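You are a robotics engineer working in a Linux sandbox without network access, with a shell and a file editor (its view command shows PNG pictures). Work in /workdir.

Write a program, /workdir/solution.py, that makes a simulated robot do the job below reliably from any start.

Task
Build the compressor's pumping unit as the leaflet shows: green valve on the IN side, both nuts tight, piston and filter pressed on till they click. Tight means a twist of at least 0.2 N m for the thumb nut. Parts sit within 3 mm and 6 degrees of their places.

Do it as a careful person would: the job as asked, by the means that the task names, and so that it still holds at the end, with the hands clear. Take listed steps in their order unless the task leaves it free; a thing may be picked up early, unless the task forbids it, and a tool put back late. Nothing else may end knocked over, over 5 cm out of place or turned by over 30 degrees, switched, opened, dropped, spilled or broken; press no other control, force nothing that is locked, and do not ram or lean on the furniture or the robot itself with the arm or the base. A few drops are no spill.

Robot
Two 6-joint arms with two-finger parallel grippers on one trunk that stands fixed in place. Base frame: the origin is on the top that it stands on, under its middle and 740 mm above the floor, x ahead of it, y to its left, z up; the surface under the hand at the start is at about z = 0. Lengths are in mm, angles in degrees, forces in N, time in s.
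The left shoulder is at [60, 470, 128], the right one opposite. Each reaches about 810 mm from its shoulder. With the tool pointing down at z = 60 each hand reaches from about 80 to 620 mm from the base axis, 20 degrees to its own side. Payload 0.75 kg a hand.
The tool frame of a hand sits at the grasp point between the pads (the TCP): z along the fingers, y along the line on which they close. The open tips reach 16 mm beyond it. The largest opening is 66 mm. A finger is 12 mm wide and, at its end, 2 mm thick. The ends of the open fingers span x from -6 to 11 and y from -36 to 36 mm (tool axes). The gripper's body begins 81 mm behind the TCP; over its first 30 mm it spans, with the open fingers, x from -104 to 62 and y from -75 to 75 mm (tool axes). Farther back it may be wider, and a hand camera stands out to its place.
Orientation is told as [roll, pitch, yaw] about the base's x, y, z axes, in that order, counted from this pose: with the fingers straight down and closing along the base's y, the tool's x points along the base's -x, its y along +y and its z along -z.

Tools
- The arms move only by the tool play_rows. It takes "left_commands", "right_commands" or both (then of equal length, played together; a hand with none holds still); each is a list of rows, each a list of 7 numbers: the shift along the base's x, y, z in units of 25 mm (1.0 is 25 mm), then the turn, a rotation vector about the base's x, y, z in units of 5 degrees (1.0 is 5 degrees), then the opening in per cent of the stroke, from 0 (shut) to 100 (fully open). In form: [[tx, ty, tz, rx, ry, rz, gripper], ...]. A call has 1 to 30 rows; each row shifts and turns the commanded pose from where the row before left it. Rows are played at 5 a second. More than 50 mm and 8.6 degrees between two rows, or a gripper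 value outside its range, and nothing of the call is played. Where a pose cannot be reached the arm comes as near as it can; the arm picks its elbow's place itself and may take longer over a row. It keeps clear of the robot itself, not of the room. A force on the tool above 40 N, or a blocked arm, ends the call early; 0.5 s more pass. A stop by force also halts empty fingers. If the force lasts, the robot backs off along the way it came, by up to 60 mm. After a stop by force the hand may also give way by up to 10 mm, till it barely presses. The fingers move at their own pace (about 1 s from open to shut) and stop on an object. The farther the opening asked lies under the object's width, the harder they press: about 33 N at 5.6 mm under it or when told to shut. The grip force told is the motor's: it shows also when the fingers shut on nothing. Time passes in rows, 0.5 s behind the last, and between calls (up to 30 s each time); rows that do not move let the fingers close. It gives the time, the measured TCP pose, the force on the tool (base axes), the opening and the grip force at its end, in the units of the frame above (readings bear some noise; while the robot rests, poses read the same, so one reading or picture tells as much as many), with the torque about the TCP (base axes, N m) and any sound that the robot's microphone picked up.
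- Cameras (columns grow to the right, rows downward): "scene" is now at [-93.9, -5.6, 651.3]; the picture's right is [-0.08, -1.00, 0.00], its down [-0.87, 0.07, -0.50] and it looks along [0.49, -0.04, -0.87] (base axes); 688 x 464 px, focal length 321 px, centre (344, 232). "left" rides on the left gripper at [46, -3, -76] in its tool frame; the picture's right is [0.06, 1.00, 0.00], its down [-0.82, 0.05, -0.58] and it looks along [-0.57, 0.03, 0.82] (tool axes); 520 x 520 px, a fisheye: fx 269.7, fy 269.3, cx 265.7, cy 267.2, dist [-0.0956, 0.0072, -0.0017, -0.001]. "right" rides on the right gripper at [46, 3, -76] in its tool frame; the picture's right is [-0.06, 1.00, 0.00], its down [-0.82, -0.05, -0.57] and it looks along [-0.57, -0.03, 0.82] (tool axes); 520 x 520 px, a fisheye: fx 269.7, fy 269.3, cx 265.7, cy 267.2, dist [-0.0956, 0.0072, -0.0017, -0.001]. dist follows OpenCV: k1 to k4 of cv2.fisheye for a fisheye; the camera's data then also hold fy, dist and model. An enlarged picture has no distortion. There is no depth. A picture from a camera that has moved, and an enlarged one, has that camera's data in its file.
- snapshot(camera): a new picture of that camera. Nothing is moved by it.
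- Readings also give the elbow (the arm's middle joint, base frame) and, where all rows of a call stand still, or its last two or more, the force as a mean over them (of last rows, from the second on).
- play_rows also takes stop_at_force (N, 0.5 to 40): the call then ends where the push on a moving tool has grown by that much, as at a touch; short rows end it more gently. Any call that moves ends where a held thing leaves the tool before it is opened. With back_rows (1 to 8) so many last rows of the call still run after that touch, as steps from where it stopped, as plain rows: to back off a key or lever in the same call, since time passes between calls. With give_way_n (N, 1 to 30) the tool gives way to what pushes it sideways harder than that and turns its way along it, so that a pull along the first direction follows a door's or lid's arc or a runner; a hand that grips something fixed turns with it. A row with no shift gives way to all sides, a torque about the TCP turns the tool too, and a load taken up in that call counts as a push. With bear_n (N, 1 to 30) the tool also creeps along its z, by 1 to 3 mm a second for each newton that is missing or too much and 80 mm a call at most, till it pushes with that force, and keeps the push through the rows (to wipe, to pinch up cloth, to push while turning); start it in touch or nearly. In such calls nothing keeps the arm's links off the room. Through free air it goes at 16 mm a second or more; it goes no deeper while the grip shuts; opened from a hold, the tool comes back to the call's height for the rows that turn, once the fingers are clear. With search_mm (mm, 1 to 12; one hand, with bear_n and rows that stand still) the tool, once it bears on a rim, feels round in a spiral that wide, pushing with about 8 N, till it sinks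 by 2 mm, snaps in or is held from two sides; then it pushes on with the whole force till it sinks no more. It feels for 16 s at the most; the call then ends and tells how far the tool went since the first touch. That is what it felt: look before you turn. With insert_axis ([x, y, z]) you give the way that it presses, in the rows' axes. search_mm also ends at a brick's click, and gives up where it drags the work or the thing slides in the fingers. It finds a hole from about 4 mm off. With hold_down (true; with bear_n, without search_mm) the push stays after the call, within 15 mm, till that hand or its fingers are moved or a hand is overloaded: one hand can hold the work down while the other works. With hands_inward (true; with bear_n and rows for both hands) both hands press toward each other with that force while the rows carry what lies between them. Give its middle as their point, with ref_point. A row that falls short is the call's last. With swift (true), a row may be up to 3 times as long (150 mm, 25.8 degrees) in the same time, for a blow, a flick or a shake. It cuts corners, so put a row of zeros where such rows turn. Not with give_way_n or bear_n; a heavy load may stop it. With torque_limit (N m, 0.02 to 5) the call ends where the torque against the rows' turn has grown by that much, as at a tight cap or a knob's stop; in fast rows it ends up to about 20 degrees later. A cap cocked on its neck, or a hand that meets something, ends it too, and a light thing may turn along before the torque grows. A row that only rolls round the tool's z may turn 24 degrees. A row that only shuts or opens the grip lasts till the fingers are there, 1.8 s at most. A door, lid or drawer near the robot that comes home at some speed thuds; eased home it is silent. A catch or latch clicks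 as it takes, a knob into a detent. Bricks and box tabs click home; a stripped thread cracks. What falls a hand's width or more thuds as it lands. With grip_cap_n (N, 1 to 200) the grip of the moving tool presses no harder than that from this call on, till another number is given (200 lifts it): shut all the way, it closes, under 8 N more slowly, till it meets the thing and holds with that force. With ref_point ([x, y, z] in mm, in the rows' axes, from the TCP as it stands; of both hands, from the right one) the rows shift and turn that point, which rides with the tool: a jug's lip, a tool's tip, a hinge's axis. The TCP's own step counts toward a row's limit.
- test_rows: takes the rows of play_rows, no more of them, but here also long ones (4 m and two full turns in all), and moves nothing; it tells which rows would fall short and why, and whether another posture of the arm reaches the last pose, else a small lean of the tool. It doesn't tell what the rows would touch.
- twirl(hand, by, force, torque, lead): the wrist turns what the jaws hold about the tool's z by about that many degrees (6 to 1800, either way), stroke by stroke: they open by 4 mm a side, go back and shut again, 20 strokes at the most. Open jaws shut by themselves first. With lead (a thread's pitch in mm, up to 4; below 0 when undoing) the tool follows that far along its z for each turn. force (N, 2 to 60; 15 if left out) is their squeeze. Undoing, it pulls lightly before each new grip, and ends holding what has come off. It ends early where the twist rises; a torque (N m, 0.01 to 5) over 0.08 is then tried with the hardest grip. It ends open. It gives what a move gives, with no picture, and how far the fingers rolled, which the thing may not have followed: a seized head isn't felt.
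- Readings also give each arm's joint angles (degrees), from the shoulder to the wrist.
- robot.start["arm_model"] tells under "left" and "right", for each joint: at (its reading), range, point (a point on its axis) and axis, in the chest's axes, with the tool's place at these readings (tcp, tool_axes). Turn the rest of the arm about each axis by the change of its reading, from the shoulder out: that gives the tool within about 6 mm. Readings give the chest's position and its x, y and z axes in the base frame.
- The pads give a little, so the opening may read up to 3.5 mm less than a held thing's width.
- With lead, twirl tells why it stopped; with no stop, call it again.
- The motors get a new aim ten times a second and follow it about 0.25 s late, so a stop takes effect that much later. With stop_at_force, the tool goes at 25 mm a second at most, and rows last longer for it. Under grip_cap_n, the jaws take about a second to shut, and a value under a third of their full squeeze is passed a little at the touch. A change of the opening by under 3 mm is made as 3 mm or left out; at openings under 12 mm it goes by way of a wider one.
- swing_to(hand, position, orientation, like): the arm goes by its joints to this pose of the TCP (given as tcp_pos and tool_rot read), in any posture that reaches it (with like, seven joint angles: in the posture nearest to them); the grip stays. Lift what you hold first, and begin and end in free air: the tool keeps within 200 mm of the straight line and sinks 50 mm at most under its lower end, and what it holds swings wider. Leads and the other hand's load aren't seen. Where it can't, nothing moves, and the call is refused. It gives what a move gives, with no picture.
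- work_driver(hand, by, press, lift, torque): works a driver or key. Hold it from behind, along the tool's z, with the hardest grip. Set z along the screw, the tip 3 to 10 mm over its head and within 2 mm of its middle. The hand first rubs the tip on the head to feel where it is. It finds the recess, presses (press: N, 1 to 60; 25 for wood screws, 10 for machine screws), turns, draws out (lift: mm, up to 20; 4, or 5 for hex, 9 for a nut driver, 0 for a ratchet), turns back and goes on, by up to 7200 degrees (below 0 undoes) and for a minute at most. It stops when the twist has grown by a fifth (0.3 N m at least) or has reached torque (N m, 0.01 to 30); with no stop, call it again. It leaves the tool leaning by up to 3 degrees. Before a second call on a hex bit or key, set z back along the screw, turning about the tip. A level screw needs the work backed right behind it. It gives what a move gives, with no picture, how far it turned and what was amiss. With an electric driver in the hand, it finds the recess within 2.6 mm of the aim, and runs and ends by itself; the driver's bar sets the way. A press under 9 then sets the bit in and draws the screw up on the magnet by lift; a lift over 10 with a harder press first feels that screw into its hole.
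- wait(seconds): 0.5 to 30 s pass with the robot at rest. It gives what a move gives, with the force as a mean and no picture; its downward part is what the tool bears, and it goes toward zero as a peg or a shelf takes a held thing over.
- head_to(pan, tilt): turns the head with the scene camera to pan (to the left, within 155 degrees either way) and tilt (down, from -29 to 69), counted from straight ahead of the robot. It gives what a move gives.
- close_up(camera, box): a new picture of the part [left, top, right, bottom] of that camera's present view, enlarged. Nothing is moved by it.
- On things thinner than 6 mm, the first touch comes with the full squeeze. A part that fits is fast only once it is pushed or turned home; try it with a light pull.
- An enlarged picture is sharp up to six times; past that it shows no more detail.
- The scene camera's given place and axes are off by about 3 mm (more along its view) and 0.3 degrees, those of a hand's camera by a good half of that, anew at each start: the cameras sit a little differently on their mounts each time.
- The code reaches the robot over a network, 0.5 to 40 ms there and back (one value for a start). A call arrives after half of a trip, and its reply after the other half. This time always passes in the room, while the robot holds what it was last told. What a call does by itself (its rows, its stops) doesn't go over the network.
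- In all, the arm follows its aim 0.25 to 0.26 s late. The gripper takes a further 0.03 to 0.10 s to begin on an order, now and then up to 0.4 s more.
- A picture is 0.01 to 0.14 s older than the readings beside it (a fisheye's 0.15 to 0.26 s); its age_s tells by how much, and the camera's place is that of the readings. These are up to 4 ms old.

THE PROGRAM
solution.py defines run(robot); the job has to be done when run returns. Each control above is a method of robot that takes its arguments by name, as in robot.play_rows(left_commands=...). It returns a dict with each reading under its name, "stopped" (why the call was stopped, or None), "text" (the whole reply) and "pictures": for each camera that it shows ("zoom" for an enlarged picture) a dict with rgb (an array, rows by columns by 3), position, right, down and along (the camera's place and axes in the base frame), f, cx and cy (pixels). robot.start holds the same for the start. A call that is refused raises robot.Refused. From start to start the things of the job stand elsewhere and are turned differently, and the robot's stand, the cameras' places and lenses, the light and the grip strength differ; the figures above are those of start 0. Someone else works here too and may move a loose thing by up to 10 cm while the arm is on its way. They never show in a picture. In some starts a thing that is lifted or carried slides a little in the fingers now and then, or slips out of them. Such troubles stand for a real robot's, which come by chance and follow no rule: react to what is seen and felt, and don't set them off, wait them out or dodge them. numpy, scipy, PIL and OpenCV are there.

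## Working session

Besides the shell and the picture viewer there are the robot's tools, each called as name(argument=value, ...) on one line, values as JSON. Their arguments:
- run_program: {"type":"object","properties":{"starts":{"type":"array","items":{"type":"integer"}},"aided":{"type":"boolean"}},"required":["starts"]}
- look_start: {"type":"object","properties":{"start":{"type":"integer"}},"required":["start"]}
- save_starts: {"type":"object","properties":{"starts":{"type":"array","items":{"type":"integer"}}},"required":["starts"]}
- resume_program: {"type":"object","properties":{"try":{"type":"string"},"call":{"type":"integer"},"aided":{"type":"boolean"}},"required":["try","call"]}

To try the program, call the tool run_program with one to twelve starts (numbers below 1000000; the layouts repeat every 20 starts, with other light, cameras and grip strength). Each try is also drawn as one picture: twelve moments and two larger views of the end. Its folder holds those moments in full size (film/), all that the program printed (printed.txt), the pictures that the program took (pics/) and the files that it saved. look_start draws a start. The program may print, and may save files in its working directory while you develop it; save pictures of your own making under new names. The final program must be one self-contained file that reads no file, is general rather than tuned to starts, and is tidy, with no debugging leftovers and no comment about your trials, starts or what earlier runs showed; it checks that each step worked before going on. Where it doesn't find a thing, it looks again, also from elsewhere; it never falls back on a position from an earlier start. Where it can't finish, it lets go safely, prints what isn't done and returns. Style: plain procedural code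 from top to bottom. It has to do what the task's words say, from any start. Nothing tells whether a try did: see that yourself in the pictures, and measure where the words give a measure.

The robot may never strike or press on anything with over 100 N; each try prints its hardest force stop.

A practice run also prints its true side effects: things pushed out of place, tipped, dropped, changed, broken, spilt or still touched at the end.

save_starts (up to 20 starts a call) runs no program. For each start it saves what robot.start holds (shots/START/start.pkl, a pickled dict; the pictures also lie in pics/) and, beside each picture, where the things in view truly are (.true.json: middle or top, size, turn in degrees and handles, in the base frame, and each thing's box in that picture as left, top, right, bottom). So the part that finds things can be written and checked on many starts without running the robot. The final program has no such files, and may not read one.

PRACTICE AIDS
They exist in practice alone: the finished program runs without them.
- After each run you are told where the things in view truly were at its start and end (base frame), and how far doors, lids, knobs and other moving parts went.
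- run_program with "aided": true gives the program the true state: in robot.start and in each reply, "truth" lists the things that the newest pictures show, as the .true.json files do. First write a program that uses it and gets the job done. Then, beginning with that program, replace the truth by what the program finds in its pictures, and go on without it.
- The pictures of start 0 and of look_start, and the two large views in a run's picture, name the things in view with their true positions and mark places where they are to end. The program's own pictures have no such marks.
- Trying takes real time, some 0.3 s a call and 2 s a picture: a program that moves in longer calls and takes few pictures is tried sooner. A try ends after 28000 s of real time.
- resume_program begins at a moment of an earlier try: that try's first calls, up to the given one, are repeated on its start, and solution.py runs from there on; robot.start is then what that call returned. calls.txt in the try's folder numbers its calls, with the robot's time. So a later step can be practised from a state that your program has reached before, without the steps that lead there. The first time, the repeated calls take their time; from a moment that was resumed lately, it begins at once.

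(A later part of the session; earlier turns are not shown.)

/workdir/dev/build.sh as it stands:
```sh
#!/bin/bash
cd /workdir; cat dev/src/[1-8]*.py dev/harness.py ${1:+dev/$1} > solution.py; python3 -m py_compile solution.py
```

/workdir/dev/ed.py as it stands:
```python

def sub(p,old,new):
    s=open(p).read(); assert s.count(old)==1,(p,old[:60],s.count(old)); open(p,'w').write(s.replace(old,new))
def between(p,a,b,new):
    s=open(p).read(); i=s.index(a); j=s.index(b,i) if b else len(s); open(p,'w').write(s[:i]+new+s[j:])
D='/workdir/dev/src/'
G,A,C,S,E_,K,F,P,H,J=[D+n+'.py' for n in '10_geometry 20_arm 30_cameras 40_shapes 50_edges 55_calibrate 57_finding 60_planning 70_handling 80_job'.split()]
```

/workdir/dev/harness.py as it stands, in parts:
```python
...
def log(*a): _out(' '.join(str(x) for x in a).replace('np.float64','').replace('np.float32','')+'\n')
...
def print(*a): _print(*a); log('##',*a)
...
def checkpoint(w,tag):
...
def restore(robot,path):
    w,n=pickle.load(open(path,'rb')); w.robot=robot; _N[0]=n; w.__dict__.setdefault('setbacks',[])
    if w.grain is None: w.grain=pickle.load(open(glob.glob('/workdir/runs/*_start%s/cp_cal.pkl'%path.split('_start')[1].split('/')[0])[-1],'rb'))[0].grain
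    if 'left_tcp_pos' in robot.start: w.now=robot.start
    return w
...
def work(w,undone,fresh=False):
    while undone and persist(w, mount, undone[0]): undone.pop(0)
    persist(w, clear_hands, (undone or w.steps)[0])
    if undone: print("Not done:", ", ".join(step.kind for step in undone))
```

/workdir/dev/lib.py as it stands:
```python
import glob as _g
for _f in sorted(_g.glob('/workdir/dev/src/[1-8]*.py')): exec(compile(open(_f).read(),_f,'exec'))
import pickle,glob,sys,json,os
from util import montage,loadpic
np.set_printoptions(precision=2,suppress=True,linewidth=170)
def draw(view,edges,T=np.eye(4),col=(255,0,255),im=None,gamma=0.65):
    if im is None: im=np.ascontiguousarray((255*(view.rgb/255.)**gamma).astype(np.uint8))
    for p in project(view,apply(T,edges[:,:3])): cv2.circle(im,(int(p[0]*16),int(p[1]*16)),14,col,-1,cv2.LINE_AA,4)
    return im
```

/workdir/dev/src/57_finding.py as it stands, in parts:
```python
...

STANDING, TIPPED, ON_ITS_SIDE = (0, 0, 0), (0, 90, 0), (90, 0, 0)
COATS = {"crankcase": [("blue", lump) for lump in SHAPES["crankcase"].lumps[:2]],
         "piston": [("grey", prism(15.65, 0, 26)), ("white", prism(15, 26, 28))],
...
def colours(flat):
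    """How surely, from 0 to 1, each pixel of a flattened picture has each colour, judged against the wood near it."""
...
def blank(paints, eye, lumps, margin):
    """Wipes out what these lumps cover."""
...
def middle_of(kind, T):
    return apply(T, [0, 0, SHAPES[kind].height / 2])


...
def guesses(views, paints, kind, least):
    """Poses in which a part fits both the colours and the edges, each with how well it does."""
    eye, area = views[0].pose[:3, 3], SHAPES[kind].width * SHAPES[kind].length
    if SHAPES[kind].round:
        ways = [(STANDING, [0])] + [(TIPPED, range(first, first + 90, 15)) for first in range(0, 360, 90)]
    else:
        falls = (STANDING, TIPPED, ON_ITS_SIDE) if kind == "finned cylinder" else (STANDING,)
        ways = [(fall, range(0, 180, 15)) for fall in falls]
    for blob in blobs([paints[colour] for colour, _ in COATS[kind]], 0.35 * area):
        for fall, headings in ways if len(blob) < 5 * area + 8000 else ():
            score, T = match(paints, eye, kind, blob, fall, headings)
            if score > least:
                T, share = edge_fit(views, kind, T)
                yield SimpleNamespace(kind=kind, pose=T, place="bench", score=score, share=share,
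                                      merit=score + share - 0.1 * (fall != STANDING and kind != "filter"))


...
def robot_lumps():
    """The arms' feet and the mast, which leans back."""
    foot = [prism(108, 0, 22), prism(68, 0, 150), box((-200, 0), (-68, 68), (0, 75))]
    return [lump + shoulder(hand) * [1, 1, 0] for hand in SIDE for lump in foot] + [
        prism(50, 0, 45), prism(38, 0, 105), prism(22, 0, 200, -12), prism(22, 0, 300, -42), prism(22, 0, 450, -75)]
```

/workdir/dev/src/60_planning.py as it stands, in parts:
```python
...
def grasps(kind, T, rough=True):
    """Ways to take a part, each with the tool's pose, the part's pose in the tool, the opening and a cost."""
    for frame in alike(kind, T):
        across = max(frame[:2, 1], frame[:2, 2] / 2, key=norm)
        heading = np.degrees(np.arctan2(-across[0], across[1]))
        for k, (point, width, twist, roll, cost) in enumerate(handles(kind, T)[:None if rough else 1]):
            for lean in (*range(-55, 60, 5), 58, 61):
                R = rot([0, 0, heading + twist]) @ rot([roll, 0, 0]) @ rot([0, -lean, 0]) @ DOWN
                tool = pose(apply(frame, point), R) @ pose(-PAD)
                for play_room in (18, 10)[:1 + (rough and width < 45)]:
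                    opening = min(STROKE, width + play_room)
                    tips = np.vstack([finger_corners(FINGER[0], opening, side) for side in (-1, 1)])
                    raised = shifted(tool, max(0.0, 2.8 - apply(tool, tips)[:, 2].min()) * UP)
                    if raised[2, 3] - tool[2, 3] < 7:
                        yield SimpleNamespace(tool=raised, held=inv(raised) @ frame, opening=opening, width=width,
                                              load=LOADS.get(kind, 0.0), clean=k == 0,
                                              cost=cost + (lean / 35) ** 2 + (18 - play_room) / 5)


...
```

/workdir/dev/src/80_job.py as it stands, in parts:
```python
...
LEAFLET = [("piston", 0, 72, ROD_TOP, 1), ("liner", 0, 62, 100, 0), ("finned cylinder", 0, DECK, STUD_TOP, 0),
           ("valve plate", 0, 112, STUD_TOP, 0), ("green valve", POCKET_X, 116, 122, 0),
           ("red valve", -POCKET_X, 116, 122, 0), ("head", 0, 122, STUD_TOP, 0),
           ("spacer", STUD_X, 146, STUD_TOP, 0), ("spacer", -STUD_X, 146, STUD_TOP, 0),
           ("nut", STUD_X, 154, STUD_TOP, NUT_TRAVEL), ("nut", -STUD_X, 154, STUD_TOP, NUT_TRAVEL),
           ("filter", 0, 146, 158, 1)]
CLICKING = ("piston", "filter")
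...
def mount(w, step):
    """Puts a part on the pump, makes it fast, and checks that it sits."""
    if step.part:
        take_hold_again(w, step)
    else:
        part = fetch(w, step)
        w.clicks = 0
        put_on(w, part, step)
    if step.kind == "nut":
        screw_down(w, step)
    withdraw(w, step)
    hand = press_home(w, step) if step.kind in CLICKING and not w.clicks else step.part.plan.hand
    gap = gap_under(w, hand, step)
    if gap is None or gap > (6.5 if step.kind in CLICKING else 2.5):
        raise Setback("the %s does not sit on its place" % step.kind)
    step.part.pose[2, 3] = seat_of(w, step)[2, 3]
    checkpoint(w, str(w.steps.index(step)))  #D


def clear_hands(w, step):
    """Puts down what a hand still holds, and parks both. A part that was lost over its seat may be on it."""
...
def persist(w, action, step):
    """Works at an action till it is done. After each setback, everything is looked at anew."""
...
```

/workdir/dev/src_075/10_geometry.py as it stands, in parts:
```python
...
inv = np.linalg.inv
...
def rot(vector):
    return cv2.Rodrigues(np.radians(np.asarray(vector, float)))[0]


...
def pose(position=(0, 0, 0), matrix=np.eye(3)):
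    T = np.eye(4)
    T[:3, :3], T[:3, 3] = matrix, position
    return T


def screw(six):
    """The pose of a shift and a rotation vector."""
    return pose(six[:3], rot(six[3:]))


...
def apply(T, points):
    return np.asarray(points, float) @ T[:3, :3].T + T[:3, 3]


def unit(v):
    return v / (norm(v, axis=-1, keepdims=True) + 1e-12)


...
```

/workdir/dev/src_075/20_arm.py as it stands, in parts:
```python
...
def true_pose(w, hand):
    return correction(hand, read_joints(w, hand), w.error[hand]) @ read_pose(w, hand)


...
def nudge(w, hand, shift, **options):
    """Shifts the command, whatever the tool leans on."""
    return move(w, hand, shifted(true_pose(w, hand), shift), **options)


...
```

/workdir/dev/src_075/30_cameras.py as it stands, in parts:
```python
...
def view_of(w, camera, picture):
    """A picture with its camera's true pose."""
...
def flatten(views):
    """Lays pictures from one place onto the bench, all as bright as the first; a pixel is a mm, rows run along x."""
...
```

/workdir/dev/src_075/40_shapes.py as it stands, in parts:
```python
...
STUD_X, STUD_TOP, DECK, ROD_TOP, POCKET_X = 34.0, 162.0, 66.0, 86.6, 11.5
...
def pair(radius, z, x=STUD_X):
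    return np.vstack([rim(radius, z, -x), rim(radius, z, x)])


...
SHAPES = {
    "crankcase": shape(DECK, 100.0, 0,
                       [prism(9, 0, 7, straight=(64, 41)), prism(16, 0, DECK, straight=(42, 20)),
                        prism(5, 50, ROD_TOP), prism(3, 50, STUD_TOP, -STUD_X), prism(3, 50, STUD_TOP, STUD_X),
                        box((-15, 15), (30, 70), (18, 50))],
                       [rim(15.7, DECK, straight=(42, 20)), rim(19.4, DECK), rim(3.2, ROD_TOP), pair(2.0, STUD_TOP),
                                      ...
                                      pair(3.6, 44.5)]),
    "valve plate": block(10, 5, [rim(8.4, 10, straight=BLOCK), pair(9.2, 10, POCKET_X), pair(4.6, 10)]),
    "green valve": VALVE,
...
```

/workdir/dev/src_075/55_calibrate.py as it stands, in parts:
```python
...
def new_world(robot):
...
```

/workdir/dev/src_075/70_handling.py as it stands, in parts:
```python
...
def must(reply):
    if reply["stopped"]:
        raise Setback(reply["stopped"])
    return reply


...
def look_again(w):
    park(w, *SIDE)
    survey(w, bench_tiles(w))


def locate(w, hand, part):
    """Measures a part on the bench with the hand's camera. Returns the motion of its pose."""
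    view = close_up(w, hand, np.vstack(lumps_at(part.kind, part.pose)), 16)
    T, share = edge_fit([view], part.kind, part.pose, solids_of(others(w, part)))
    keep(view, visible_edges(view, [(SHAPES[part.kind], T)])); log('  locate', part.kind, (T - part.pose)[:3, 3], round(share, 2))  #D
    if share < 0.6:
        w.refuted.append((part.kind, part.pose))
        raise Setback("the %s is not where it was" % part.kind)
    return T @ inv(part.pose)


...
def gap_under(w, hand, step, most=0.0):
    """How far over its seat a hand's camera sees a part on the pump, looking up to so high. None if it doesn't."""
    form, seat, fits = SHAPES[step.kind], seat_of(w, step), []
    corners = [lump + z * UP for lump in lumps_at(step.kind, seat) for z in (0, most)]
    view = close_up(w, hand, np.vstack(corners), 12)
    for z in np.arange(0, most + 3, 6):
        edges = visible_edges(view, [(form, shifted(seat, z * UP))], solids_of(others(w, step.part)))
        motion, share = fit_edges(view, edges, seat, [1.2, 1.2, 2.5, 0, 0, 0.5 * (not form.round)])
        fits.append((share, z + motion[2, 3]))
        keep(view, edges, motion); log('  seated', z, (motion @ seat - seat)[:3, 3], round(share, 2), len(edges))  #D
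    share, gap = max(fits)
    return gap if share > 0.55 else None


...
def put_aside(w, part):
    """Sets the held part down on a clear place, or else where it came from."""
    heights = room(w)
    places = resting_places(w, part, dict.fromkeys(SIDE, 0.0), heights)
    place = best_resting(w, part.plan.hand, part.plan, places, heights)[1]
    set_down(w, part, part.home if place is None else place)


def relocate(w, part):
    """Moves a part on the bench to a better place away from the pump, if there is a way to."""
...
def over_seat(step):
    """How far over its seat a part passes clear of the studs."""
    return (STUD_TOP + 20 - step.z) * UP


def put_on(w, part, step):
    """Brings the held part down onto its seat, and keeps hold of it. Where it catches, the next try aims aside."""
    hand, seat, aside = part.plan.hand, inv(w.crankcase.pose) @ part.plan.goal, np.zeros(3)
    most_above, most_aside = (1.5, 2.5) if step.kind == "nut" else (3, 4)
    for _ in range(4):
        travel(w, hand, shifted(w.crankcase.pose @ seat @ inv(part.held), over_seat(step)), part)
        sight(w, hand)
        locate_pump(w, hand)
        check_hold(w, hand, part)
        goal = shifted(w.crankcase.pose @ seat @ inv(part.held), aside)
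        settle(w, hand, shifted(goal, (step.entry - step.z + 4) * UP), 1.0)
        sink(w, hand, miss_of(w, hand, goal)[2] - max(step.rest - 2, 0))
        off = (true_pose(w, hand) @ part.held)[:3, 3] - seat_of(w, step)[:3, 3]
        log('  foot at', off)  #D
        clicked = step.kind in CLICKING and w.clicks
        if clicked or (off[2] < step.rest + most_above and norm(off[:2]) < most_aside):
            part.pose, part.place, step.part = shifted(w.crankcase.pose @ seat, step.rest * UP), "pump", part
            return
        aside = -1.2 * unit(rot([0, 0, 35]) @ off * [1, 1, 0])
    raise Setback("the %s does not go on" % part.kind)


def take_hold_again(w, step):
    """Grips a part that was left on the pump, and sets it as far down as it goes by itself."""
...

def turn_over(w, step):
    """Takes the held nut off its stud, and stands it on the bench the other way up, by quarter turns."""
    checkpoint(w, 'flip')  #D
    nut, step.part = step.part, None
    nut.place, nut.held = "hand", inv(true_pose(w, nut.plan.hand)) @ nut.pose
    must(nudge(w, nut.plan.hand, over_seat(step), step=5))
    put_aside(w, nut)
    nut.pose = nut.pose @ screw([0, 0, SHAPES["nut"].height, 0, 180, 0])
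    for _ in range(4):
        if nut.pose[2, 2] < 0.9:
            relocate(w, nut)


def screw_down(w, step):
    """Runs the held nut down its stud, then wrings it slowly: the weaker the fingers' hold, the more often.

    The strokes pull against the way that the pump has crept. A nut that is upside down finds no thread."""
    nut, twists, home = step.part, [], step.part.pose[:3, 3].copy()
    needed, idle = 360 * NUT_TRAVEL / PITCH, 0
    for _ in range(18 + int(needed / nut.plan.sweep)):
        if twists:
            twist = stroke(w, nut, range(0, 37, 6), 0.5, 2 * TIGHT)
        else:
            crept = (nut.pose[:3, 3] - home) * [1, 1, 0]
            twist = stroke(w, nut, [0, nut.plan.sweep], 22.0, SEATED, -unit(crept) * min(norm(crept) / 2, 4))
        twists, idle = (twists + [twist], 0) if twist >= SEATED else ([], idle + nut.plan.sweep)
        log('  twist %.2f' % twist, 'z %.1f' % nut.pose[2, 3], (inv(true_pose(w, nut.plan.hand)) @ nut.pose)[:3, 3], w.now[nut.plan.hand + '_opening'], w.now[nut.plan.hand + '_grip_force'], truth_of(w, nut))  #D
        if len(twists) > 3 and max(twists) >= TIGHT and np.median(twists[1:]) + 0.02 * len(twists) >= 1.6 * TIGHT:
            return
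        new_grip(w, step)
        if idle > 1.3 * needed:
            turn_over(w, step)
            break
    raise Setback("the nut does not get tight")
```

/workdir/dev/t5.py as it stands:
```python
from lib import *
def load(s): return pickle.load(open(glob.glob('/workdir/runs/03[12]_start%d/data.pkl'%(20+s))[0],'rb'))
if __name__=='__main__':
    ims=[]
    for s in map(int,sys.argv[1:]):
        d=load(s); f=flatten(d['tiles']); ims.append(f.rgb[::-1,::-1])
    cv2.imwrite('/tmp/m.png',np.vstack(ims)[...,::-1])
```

View /tmp/m.jpg

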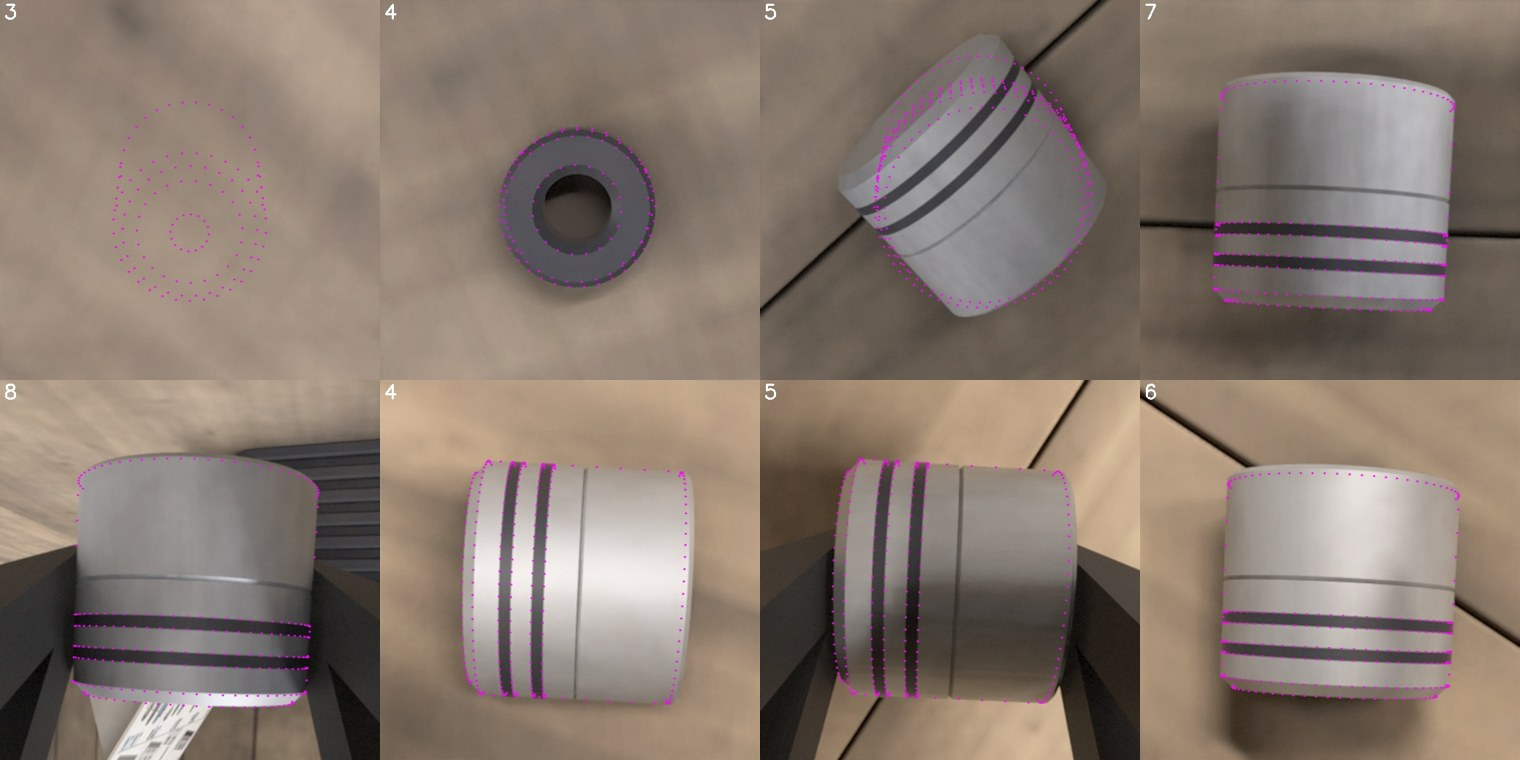

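```bash
cd /workdir; grep -h "locate \(finned\|valve p\|head\|crank\)" runs/0[5-7]*/log.txt | awk '$NF<0.82 && $NF>0.4' | cut -c1-100; python3 - <<'E'
exec(open('/workdir/dev/ed.py').read())
sub(F,'STANDING, TIPPED, ON_ITS_SIDE = (0, 0, 0), (0, 90, 0), (90, 0, 0)\n',
'''STANDING, TIPPED, ON_ITS_SIDE, UPSIDE_DOWN = (0, 0, 0), (0, 90, 0), (90, 0, 0), (0, 180, 0)
FALLS = {"finned cylinder": [TIPPED, ON_ITS_SIDE], "valve plate": [TIPPED, (0, -90, 0), UPSIDE_DOWN]}
''')
sub(F,'''        falls = (STANDING, TIPPED, ON_ITS_SIDE) if kind == "finned cylinder" else (STANDING,)
        ways = [(fall, range(0, 180, 15)) for fall in falls]
''','''        ways = [(fall, range(0, 180, 15)) for fall in [STANDING, *FALLS.get(kind, [])]]
''')
sub(S,'''pair(9.2, 10, POCKET_X), pair(4.6, 10)]),''','''pair(9.2, 10, POCKET_X), pair(4.6, 10),
                                 pair(4.0, 0, POCKET_X), pair(4.6, 0)]),''')
sub(P,'''        across = max(frame[:2, 1], frame[:2, 2] / 2, key=norm)
''','''        across = frame[:2, 2 if abs(frame[2, 1]) > 0.9 else 1]
''')
sub(H,'''    if share < 0.6:
        w.refuted''','''    if share < (0.6 if SHAPES[part.kind].round else 0.72):
        w.refuted''')
sub(H,"return gap if share > 0.55 else None","return gap if share > 0.7 and gap > -3 else None")
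sub(J,"(6.5 if step.kind in CLICKING else 2.5)","(6.5 if step.kind in CLICKING else 3)")
# turning over
a=open(H).read()
i=a.index('def turn_over'); j=a.index('def screw_down')
a=a[:i]+a[j:]
open(H,'w').write(a)
sub(H,'def put_on(w, part, step):\n    """Brings the held part down onto its seat, and keeps hold of it. Where it catches, the next try aims aside."""\n',
'''def turn_over(w, part, step):
    """Lifts the held part off the pump, and stands it on the bench the other way up, by quarter turns."""
    checkpoint(w, 'flip')  #D
    must(nudge(w, part.plan.hand, over_seat(step), step=5))
    put_aside(w, part)
    part.pose = part.pose @ screw([0, 0, SHAPES[part.kind].height, *UPSIDE_DOWN])
    for _ in range(4):
        if part.pose[2, 2] < 0.9:
            relocate(w, part)


def put_on(w, part, step):
    """Brings the held part down onto its seat, and keeps hold of it. Where it catches, the next try aims aside.

    A push fit whose hole is never found is upside down."""
''')
sub(H,'''    hand, seat, aside = part.plan.hand, inv(w.crankcase.pose) @ part.plan.goal, np.zeros(3)
''','''    hand, seat, aside, gaps = part.plan.hand, inv(w.crankcase.pose) @ part.plan.goal, np.zeros(3), []
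''')
sub(H,'''        aside = -1.2 * unit(rot([0, 0, 35]) @ off * [1, 1, 0])
''','''        aside = -1.2 * unit(rot([0, 0, 35]) @ off * [1, 1, 0])
        gaps.append(off[2])
    if step.kind in CLICKING and min(gaps) > step.entry - step.z - 2:
        turn_over(w, part, step)
''')
sub(H,'''            turn_over(w, step)
''','''            nut.place, nut.held, step.part = "hand", inv(true_pose(w, nut.plan.hand)) @ nut.pose, None
            turn_over(w, nut, step)
''')
E
cd dev; cat > tpl.py <<'E'
from lib import *
import time
from t5 import load
def show(vs,tag,kind='valve plate'):
    paints=colours(flatten(vs)); eye=vs[0].pose[:3,3]
    blank(paints, eye, robot_lumps(), 2)
    t0=time.time(); gs=sorted(guesses(vs,paints,kind,0.5),key=lambda g:-g.merit)
    print(tag,'%.1fs'%(time.time()-t0),[(middle_of(g.kind,g.pose).round().astype(int).tolist(),int(round(g.pose[2,2])),round(float(g.score),2),round(g.share,2),round(float(g.merit),2)) for g in gs[:3]])
    return gs
for s in range(20): show(load(s)['tiles'],s)
w,_=pickle.load(open('/workdir/runs/077_start161/cp_3.pkl','rb'))
sc=sorted(int(os.path.basename(f).split('_')[0]) for f in glob.glob('/workdir/runs/077_start161/pics/*_scene.png'))
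for n in sc[-7:]:
    vs=[]
    for k in range(7):
        f='/workdir/runs/077_start161/pics/%03d_%s'%(n+k,'zoom' if k else 'scene'); p=json.load(open(f+'.json')); p['rgb']=cv2.imread(f+'.png')[...,::-1].copy()
        vs.append(view_of(w,'scene',p))
    show(vs,n)
E
python3 tpl.py
```

```text
[16]  locate valve plate [0.8 1.8 0.7] 0.81
[0]  locate finned cylinder [ 4.4  6.3 -0.2] 0.61
[10]  locate valve plate [0.2 0.7 1.7] 0.64
[12]  locate valve plate [-2.6  1.   1.8] 0.62
0 0.4s [([454, -28, 5], 1, 0.91, 0.9, 1.81), ([454, -28, 5], -1, 0.91, 0.85, 1.67), ([435, -44, 44], 0, 0.51, 0.44, 0.85)]
1 0.4s [([261, 352, 5], 1, 0.96, 0.83, 1.79), ([261, 352, 5], -1, 0.96, 0.85, 1.71), ([237, 329, 44], 0, 0.7, 0.38, 0.98)]
2 0.3s [([152, 147, 5], 1, 0.96, 0.99, 1.95), ([152, 147, 5], -1, 0.96, 0.85, 1.71), ([144, 154, 44], 0, 0.68, 0.37, 0.95)]
3 0.4s [([218, 364, 5], 1, 0.96, 0.82, 1.78), ([218, 363, 5], -1, 0.96, 0.88, 1.74), ([204, 344, 44], 0, 0.75, 0.4, 1.06)]
4 0.3s [([256, 77, 5], 1, 0.96, 1.0, 1.96), ([257, 77, 5], -1, 0.96, 0.87, 1.73), ([247, 75, 44], 0, 0.75, 0.52, 1.16)]
5 0.3s [([454, 258, 5], 1, 0.97, 0.9, 1.86), ([453, 258, 5], -1, 0.97, 0.86, 1.73), ([426, 248, 44], 0, 0.72, 0.52, 1.14)]
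6 0.3s [([88, 236, 5], 1, 0.95, 0.92, 1.88), ([88, 236, 5], -1, 0.95, 0.84, 1.69), ([84, 214, 44], 0, 0.64, 0.37, 0.91)]
7 0.3s [([402, 110, 5], 1, 0.96, 0.89, 1.85), ([402, 110, 5], -1, 0.96, 0.91, 1.77), ([376, 91, 44], 0, 0.57, 0.3, 0.77)]
8 0.3s [([333, 246, 5], 1, 0.96, 1.0, 1.96), ([333, 245, 5], -1, 0.96, 1.0, 1.86), ([310, 228, 44], 0, 0.64, 0.39, 0.93)]
9 0.3s [([336, 81, 5], 1, 0.96, 0.9, 1.86), ([337, 81, 5], -1, 0.96, 0.9, 1.76), ([316, 97, 44], 0, 0.61, 0.33, 0.84)]
10 0.3s [([173, 132, 5], 1, 0.95, 1.0, 1.95), ([173, 132, 5], -1, 0.95, 0.93, 1.77), ([176, 123, 44], 0, 0.68, 0.67, 1.25)]
11 0.3s [([429, 334, 5], 1, 0.96, 0.91, 1.88), ([429, 334, 5], -1, 0.96, 0.92, 1.78), ([401, 313, 44], 0, 0.56, 0.37, 0.83)]
12 0.3s [([308, 15, 5], 1, 0.96, 0.95, 1.91), ([309, 15, 5], -1, 0.96, 0.87, 1.73), ([286, 7, 44], 0, 0.69, 0.38, 0.96)]
13 0.3s [([221, 303, 5], 1, 0.96, 0.77, 1.73), ([222, 303, 5], -1, 0.96, 0.84, 1.7), ([207, 291, 44], 0, 0.75, 0.41, 1.07)]
14 0.3s [([458, 132, 5], 1, 0.94, 0.88, 1.82), ([458, 132, 5], -1, 0.94, 0.87, 1.71), ([437, 111, 44], 0, 0.52, 0.31, 0.73)]
15 0.3s [([65, 141, 5], 1, 0.95, 0.96, 1.91), ([66, 141, 5], -1, 0.95, 0.87, 1.72), ([59, 150, 44], 0, 0.63, 0.35, 0.88)]
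16 0.3s [([50, 316, 5], 1, 0.92, 0.84, 1.76), ([50, 316, 5], -1, 0.92, 0.8, 1.62), ([37, 292, 44], 0, 0.65, 0.3, 0.86)]
17 0.3s [([257, 305, 5], 1, 0.96, 0.96, 1.92), ([257, 304, 5], -1, 0.96, 0.88, 1.74), ([240, 287, 44], 0, 0.68, 0.38, 0.95)]
18 0.3s [([233, 248, 5], 1, 0.95, 0.88, 1.83), ([233, 248, 5], -1, 0.95, 0.88, 1.73), ([208, 230, 44], 0, 0.67, 0.29, 0.86)]
19 0.5s [([288, 171, 5], 1, 0.96, 0.84, 1.8), ([288, 171, 5], -1, 0.96, 0.86, 1.72), ([274, 146, 44], 0, 0.64, 0.41, 0.96)]
281 0.4s [([265, 356, 5], 1, 0.96, 0.92, 1.89), ([265, 355, 5], -1, 0.96, 0.89, 1.75), ([243, 337, 44], 0, 0.69, 0.36, 0.96)]
387 0.3s [([305, 191, 5], -1, 0.96, 0.93, 1.8), ([304, 190, 5], 1, 0.96, 0.65, 1.61), ([277, 177, 44], 0, 0.68, 0.29, 0.87)]
534 0.4s [([305, 191, 5], -1, 0.96, 0.94, 1.81), ([304, 190, 5], 1, 0.96, 0.64, 1.6), ([277, 177, 44], 0, 0.68, 0.28, 0.86)]
680 0.4s [([305, 191, 5], -1, 0.96, 0.94, 1.8), ([304, 191, 5], 1, 0.96, 0.64, 1.61), ([277, 178, 44], 0, 0.68, 0.3, 0.88)]
826 0.4s [([305, 191, 5], -1, 0.96, 0.95, 1.81), ([304, 190, 5], 1, 0.96, 0.64, 1.61), ([277, 177, 44], 0, 0.68, 0.28, 0.86)]
986 0.4s [([507, 207, 5], 1, 0.97, 0.93, 1.9), ([507, 207, 5], -1, 0.97, 0.91, 1.78), ([489, 195, 44], 0, 0.57, 0.37, 0.84)]
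1010 0.4s [([507, 207, 5], 1, 0.97, 0.94, 1.91), ([507, 207, 5], -1, 0.97, 0.92, 1.79), ([480, 195, 44], 0, 0.57, 0.39, 0.86)]
```

```bash
cd /workdir; python3 - <<'E'
exec(open('/workdir/dev/ed.py').read())
sub(F,'''    """Poses in which a part fits both the colours and the edges, each with how well it does."""
''','''    """Poses in which a part fits both the colours and the edges, each with how well it does.

    A fallen part is the less likely, the more firmly it stands."""
''')
sub(F,'''    if SHAPES[kind].round:
        ways = [(STANDING, [0])] + [(TIPPED, range(first, first + 90, 15)) for first in range(0, 360, 90)]
    else:
        ways = [(fall, range(0, 180, 15)) for fall in [STANDING, *FALLS.get(kind, [])]]
''','''    if SHAPES[kind].round:
        ways = [(STANDING, [0])] + [(TIPPED, range(first, first + 90, 15)) for first in range(0, 360, 90)]
        doubt = 0.0 if kind == "filter" else 0.1
    else:
        ways, doubt = [(fall, range(0, 180, 15)) for fall in [STANDING, *FALLS.get(kind, [])]], 0.2
''')
sub(F,'0.1 * (fall != STANDING and kind != "filter")','doubt * (fall != STANDING)')
E
cat > dev/expK.py <<'E'
def run(robot):
    w=restore(robot,'/workdir/runs/077_start161/cp_2.pkl')
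    w.grain=pickle.load(open('/workdir/runs/076_start161/cp_cal.pkl','rb'))[0].grain
    w.opening['left']=w.now['left_opening']
    clear_hands(w,w.steps[3]); look_again(w)
    work(w,w.steps[3:5])
E
sed -i 's/    if w.grain is None: w.grain=pickle.load(open(glob.glob(\(.*\))\[-1\],.rb.))\[0\].grain/&/' dev/harness.py; dev/build.sh expK.py; sed -n 339,345p runs/077_start161/calls.txt
```

```text
339 562.6 s play_rows
340 564.6 s play_rows
341 566.8 s play_rows
342 570.0 s play_rows
343 570.9 s play_rows
344 572.5 s play_rows
345 575.5 s play_rows
```

resume_program(try="077_start161", call=343)

```text
start 161: the program ran to its end; ended at 752 s after 126 calls; force stops 1, the hardest at 40 N; side effects: none; picture: runs/078_start161/film.png
truly, at the start (base frame, mm): cylinder liner middle [87.0, 198.0, 25.0], turned -176.0 degrees; finned cylinder middle [393.0, 225.0, 23.0], turned -110.0 degrees; valve plate middle [258.0, 354.0, 5.0], turned 2.0 degrees; inlet valve middle [202.0, -225.0, 10.0], turned 93.0 degrees; outlet valve middle [391.0, -127.0, 10.0], turned -68.0 degrees; cylinder head middle [420.0, -8.0, 18.0], turned 176.0 degrees; black spacer middle [432.0, -102.0, 4.0], turned -64.0 degrees; black spacer middle [387.0, 61.0, 4.0], turned 120.0 degrees; piston middle [423.0, 367.0, 14.0], turned 152.0 degrees; thumb nut middle [298.0, -59.0, 7.0], turned 39.0 degrees; thumb nut middle [374.0, -171.0, 7.0], turned -155.0 degrees; intake filter middle [337.0, -260.0, 15.0], turned 168.0 degrees; pump crankcase middle [280.0, 80.0, 81.0], turned -90.0 degrees; leaflet middle [605.0, 98.0, 133.0], turned -97.0 degrees
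truly, at the end (base frame, mm): cylinder liner middle [270.0, 80.0, 87.0], turned 95.0 degrees; finned cylinder middle [346.0, 262.0, 44.0], turned -95.0 degrees; valve plate middle [270.0, 81.0, 117.0], turned 90.0 degrees; inlet valve middle [270.0, 92.0, 126.0], turned -176.0 degrees; outlet valve middle [391.0, -127.0, 10.0], turned -68.0 degrees; cylinder head middle [420.0, -8.0, 18.0], turned 176.0 degrees; black spacer middle [432.0, -102.0, 4.0], turned -64.0 degrees; black spacer middle [387.0, 61.0, 4.0], turned 120.0 degrees; piston middle [270.0, 80.0, 86.0], turned 97.0 degrees; thumb nut middle [298.0, -59.0, 7.0], turned 39.0 degrees; thumb nut middle [374.0, -171.0, 7.0], turned -155.0 degrees; intake filter middle [337.0, -260.0, 15.0], turned 168.0 degrees; pressure gauge middle [240.0, 723.0, 43.0], turned -90.0 degrees; regulator bonnet middle [355.0, 720.0, 32.0], turned -90.0 degrees; wooden stand middle [240.0, 775.0, 11.0], turned -90.0 degrees; blue coupler middle [240.0, 827.0, 34.0], turned -90.0 degrees
Trouble with the valve plate: stopped in row 3 (left hand): the held thing left the tool; the commanded pose i
```

```bash
cd /workdir; grep -v "look for" runs/078_start161/log.txt | cut -c1-200; sed -n '275,282p;339,345p' runs/078_start161/calls.txt | tr '\n' ';'; echo;  sed -n '275,282p' runs/077_start161/calls.txt | tr '\n' ';'
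```

```text
survey cra[275  81] nut[304 -58] val[265 356] nut[ 379 -170] spa[ 438 -102] hea[426  -8] fil[ 321 -255]L gre[ 208 -224] red[ 397 -126] spa[394  62] missing []
valve plate left leans -0/-0 cost 0.0/0.4 True   t 584.0 call 168
[0]  locate valve plate [-0.4  0.   1. ] 0.92
  settle [-0.3  0.1  8.5] [ 0.1 -0.9  0.8]
  gripped 51.8 28.9 [-0.1 -0.8  0.2]
  >> 177 play_rows stopped in row 3 (left hand): the held thing left the tool; the commanded pose is now the measured one
## Trouble with the valve plate: stopped in row 3 (left hand): the held thing left the tool; the commanded pose i
survey cra[275  81] nut[304 -58] nut[ 379 -170] val[265 357] spa[ 438 -102] hea[426  -8] fil[ 321 -255]L gre[ 208 -224] red[ 397 -126] spa[394  62] missing []
valve plate left leans -5/-5 cost 0.3/0.7 True   t 618.3 call 194
[1]  locate valve plate [-0.8  0.3  1.2] 0.93
  settle [-0.3  0.6  9. ] [-0.7  0.4  0.1]
  gripped 51.8 28.9 [-0.3 -0.1 -0.1]
  aside [-38.9 -38.9   0. ] 28 0.0
[2]  fit crankcase [ 1.5 -0.   0.3] [-0.  -0.   0.1] [0.85] 85
[3]  fit valve plate [ 0.3  1.  -0.3] [ 0.4 -0.1 -0.1] [0.9] 199
  settle [-1.9 -0.6  8.9] [ 0.5  1.2 -0.2] [0.1 0.5 0.6]
  sink 9>10.0 16>15.1 16>14.6 16>13.9 3>0.2 3>-0.0 3>0.1 left 0.7 [1.7, -2.3, 17.0]
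  foot at [1.2 1.2 0.6]
[4]  seated 0.0 [-0.5  1.2  1.5] 0.93 181
== checkpoint 3 call 224 t 662.9
green valve right leans -0/-0 cost 0.0/3.9 [206. -72.   0.]   t 674.1 call 228
[5]  locate green valve [-0.4 -0.   0.2] 0.97
  settle [-0.9 -1.   8.9] [ 1.   0.1 -0.5]
  gripped 14.7 27.3 [ 0.5  0.3 -0.6]
[6]  fit green valve [-0.6  0.3  0.2] [ 0.3 -0.   0. ] [0.96] 107
  sink 9>9.5 16>15.3 8>4.3 3>0.1 3>-0.2 left 1.5 [-0.6, -4.9, 20.9]
  down at [0.2 0.4 0.5] tips were 37.6
green valve left leans 5/5 cost 0.1/0.6 True   t 712.5 call 252
[7]  locate green valve [2.3 0.3 0.6] 0.97
  settle [-0.8  5.2  3.3] [-0.2 -1.8  1.4] [ 0.6 -1.3  0.7]
  gripped 14.7 21.4 [ 0.6 -1.2  0.5]
[8]  fit crankcase [-0.2  0.5  0.1] [ 0.   0.  -0.2] [0.96] 140
[9]  fit green valve [-0.   0.6  0.4] [-0.2  0.3 -0. ] [0.98] 108
  settle [-1.7  1.3  8.4] [ 0.5 -0.4  0.4]
  sink 9>9.8 left 0.5 [0.8, -0.4, 3.3]
  foot at [1.1 0.2 0.5]
[10]  seated 0.0 [-0.3  0.9  0.5] 0.97 107
== checkpoint 4 call 274 t 744.9
275 470.6 s play_rows;276 471.5 s play_rows;277 472.5 s play_rows;278 474.4 s play_rows;279 478.0 s test_rows;280 479.2 s play_rows;281 484.2 s play_rows;282 485.8 s play_rows;339 557.6 s play_rows;340 559.6 s play_rows;341 561.8 s play_rows;342 565.4 s play_rows;343 567.1 s play_rows;344 568.1 s play_rows;345 571.8 s play_rows;
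275 470.6 s play_rows;276 471.5 s play_rows;277 472.5 s play_rows;278 474.4 s play_rows;279 478.0 s test_rows;280 479.2 s play_rows;281 484.2 s play_rows;282 485.8 s play_rows;
```

View /workdir/runs/078_start161/film.png

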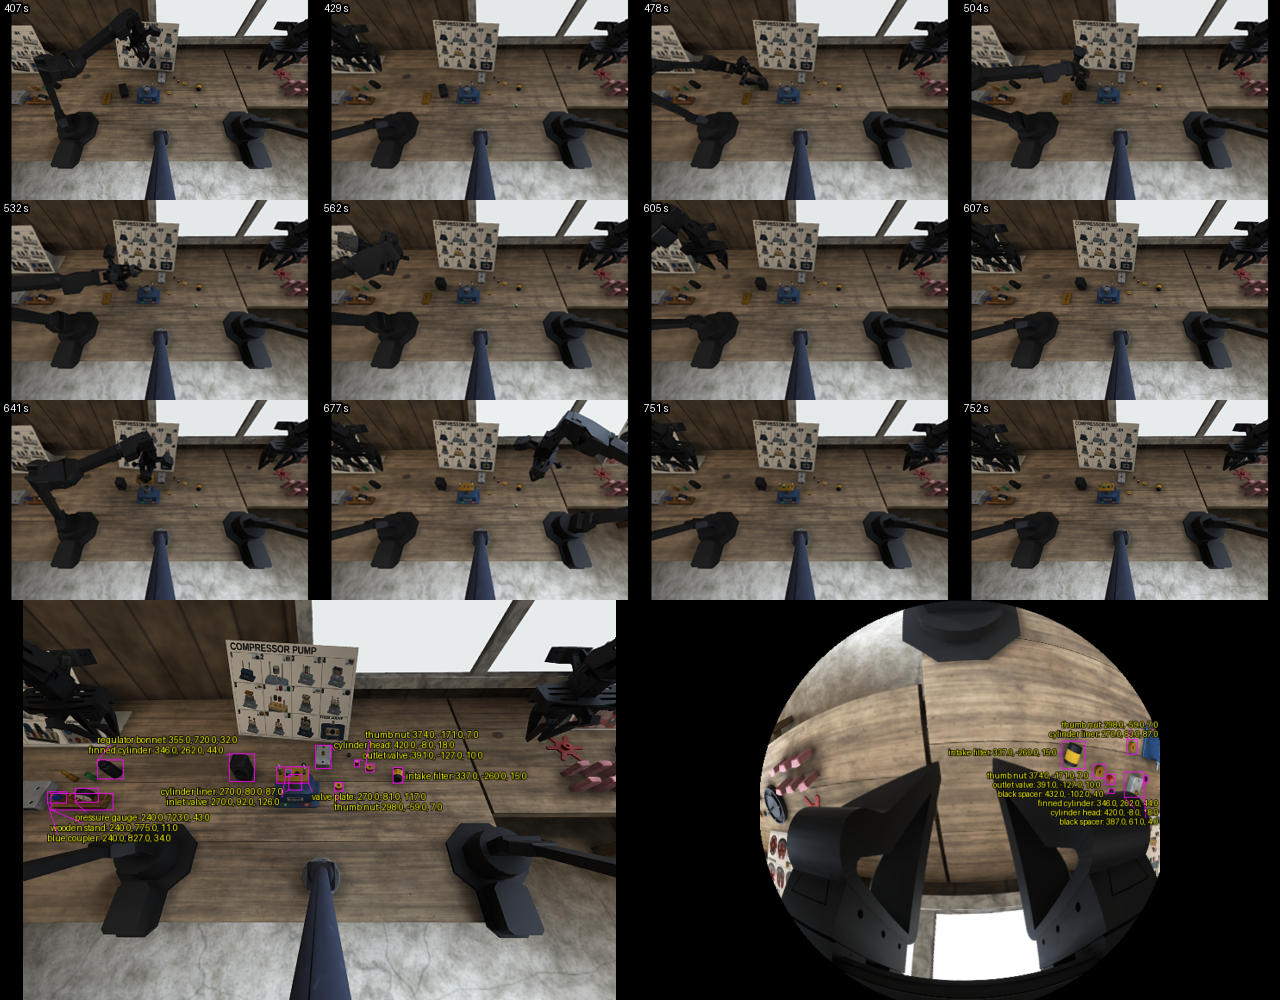

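```bash
cd /workdir; cat > dev/expL.py <<'E'
def flip(w,kind):
    form=SHAPES[kind]; part=next(p for p in w.parts if p.kind==kind); M=screw([0,0,form.height,0,180,0]); rims=form.rims
    form.rims=np.hstack([apply(M,rims[:,:3]),rims[:,3:]@M[:3,:3].T]); part.pose=part.pose@M
    try:
        for _ in range(4):
            if part.pose[2,2]<0.9: relocate(w,part)
    finally: form.rims=rims
def run(robot):
    w = new_world(robot)
    w.steps = [SimpleNamespace(kind=kind, x=x, z=z, entry=entry, rest=rest, part=None) for kind, x, z, entry, rest in LEAFLET]
    persist(w,prepare,w.steps[0])
    for kind in ('valve plate','piston'):
        try: flip(w,kind)
        except Setback as e: log('flip failed',e); clear_hands(w,w.steps[0]); look_again(w)
    log('=== flipped'); look_again(w); checkpoint(w,'flipped')
    work(w,w.steps[:5])
E
dev/build.sh expL.py
```

```text
(no output)
```

run_program(starts=[163,170])

```text
start 163: the program ran to its end; ended at 1077 s after 673 calls; force stops 0; side effects: none; picture: runs/079_start163/film.png
truly, at the start (base frame, mm): cylinder liner middle [251.0, 226.0, 25.0], turned -49.0 degrees; finned cylinder middle [359.0, 438.0, 23.0], turned -170.0 degrees; valve plate middle [219.0, 361.0, 5.0], turned 59.0 degrees; inlet valve middle [132.0, -100.0, 10.0], turned 164.0 degrees; outlet valve middle [269.0, -163.0, 10.0], turned -118.0 degrees; cylinder head middle [91.0, -210.0, 18.0], turned 157.0 degrees; black spacer middle [325.0, -279.0, 4.0], turned 143.0 degrees; black spacer middle [348.0, -73.0, 4.0], turned 167.0 degrees; piston middle [325.0, 269.0, 14.0], turned 48.0 degrees; thumb nut middle [232.0, -66.0, 7.0], turned 81.0 degrees; thumb nut middle [410.0, -1.0, 7.0], turned 142.0 degrees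; intake filter middle [183.0, -180.0, 15.0], turned 172.0 degrees; pump crankcase middle [280.0, 80.0, 81.0], turned -90.0 degrees; leaflet middle [576.0, 172.0, 133.0], turned -92.0 degrees
truly, at the end (base frame, mm): cylinder liner middle [251.0, 226.0, 25.0], turned -49.0 degrees; finned cylinder middle [359.0, 438.0, 23.0], turned -170.0 degrees; valve plate middle [206.0, 357.0, 44.0], turned 60.0 degrees; inlet valve middle [132.0, -100.0, 10.0], turned 164.0 degrees; outlet valve middle [269.0, -163.0, 10.0], turned -118.0 degrees; cylinder head middle [91.0, -210.0, 18.0], turned 157.0 degrees; black spacer middle [325.0, -279.0, 4.0], turned 143.0 degrees; black spacer middle [348.0, -73.0, 4.0], turned 167.0 degrees; piston middle [384.0, 217.0, 14.0], turned -34.0 degrees; thumb nut middle [232.0, -66.0, 7.0], turned 81.0 degrees; thumb nut middle [410.0, -1.0, 7.0], turned 142.0 degrees; intake filter middle [183.0, -180.0, 15.0], turned 172.0 degrees; pressure gauge middle [240.0, 723.0, 43.0], turned -90.0 degrees; regulator bonnet middle [355.0, 720.0, 32.0], turned -90.0 degrees; wooden stand middle [240.0, 775.0, 11.0], turned -90.0 degrees
Trouble with the piston: the piston is not where it was
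Trouble with the piston: the piston does not go on
Trouble with the piston: the piston is not where it was
Trouble with the piston: the piston is not where it was
Trouble with the piston: the piston is not where it was
Trouble with the piston: the piston is not where it was
Trouble with the piston: the piston is not where it was
Trouble with the piston: the piston is not where it was
Not done: piston, liner, finned cylinder, valve plate, green valve

start 170: the program ran to its end; ended at 1221 s after 715 calls; force stops 0; side effects: none; picture: runs/079_start170/film.png
truly, at the start (base frame, mm): cylinder liner middle [256.0, 205.0, 25.0], turned -145.0 degrees; finned cylinder middle [319.0, 16.0, 23.0], turned -163.0 degrees; valve plate middle [172.0, 132.0, 5.0], turned -1.0 degrees; inlet valve middle [394.0, -170.0, 10.0], turned -18.0 degrees; outlet valve middle [301.0, -344.0, 10.0], turned -114.0 degrees; cylinder head middle [428.0, -409.0, 18.0], turned -176.0 degrees; black spacer middle [205.0, -461.0, 4.0], turned 4.0 degrees; black spacer middle [408.0, -12.0, 4.0], turned -22.0 degrees; piston middle [44.0, 187.0, 14.0], turned 105.0 degrees; thumb nut middle [173.0, -391.0, 7.0], turned -83.0 degrees; thumb nut middle [304.0, -404.0, 7.0], turned 107.0 degrees; intake filter middle [112.0, -70.0, 15.0], turned -50.0 degrees; regulator bonnet middle [305.0, 520.0, 32.0], turned -90.0 degrees; pressure gauge middle [190.0, 523.0, 43.0], turned -90.0 degrees; valve plunger middle [280.0, 650.0, 25.0], turned -90.0 degrees; wooden stand middle [190.0, 575.0, 11.0], turned -90.0 degrees
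truly, at the end (base frame, mm): cylinder liner middle [256.0, 205.0, 25.0], turned -145.0 degrees; finned cylinder middle [319.0, 16.0, 23.0], turned -163.0 degrees; valve plate middle [350.0, 321.0, 44.0], turned -90.0 degrees; inlet valve middle [394.0, -170.0, 10.0], turned -18.0 degrees; outlet valve middle [301.0, -344.0, 10.0], turned -114.0 degrees; cylinder head middle [428.0, -409.0, 18.0], turned -176.0 degrees; black spacer middle [205.0, -461.0, 4.0], turned 4.0 degrees; black spacer middle [408.0, -12.0, 4.0], turned -22.0 degrees; piston middle [385.0, 212.0, 14.0], turned -56.0 degrees; thumb nut middle [173.0, -391.0, 7.0], turned -83.0 degrees; thumb nut middle [304.0, -404.0, 7.0], turned 107.0 degrees; intake filter middle [112.0, -70.0, 15.0], turned -50.0 degrees; pressure gauge middle [190.0, 523.0, 43.0], turned -90.0 degrees; regulator bonnet middle [305.0, 520.0, 32.0], turned -90.0 degrees; blue coupler middle [190.0, 627.0, 34.0], turned -90.0 degrees; wooden stand middle [190.0, 575.0, 11.0], turned -90.0 degrees
Trouble with the piston: the piston is not where it was
Trouble with the piston: the piston is not where it was
Trouble with the piston: the piston is not where it was
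Trouble with the piston: the piston is not where it was
Trouble with the piston: the piston is not where it was
Trouble with the piston: the piston is not where it was
Trouble with the piston: the piston is not where it was
Trouble with the piston: there is no piston that a hand can get at
Not done: piston, liner, finned cylinder, valve plate, green valve
```

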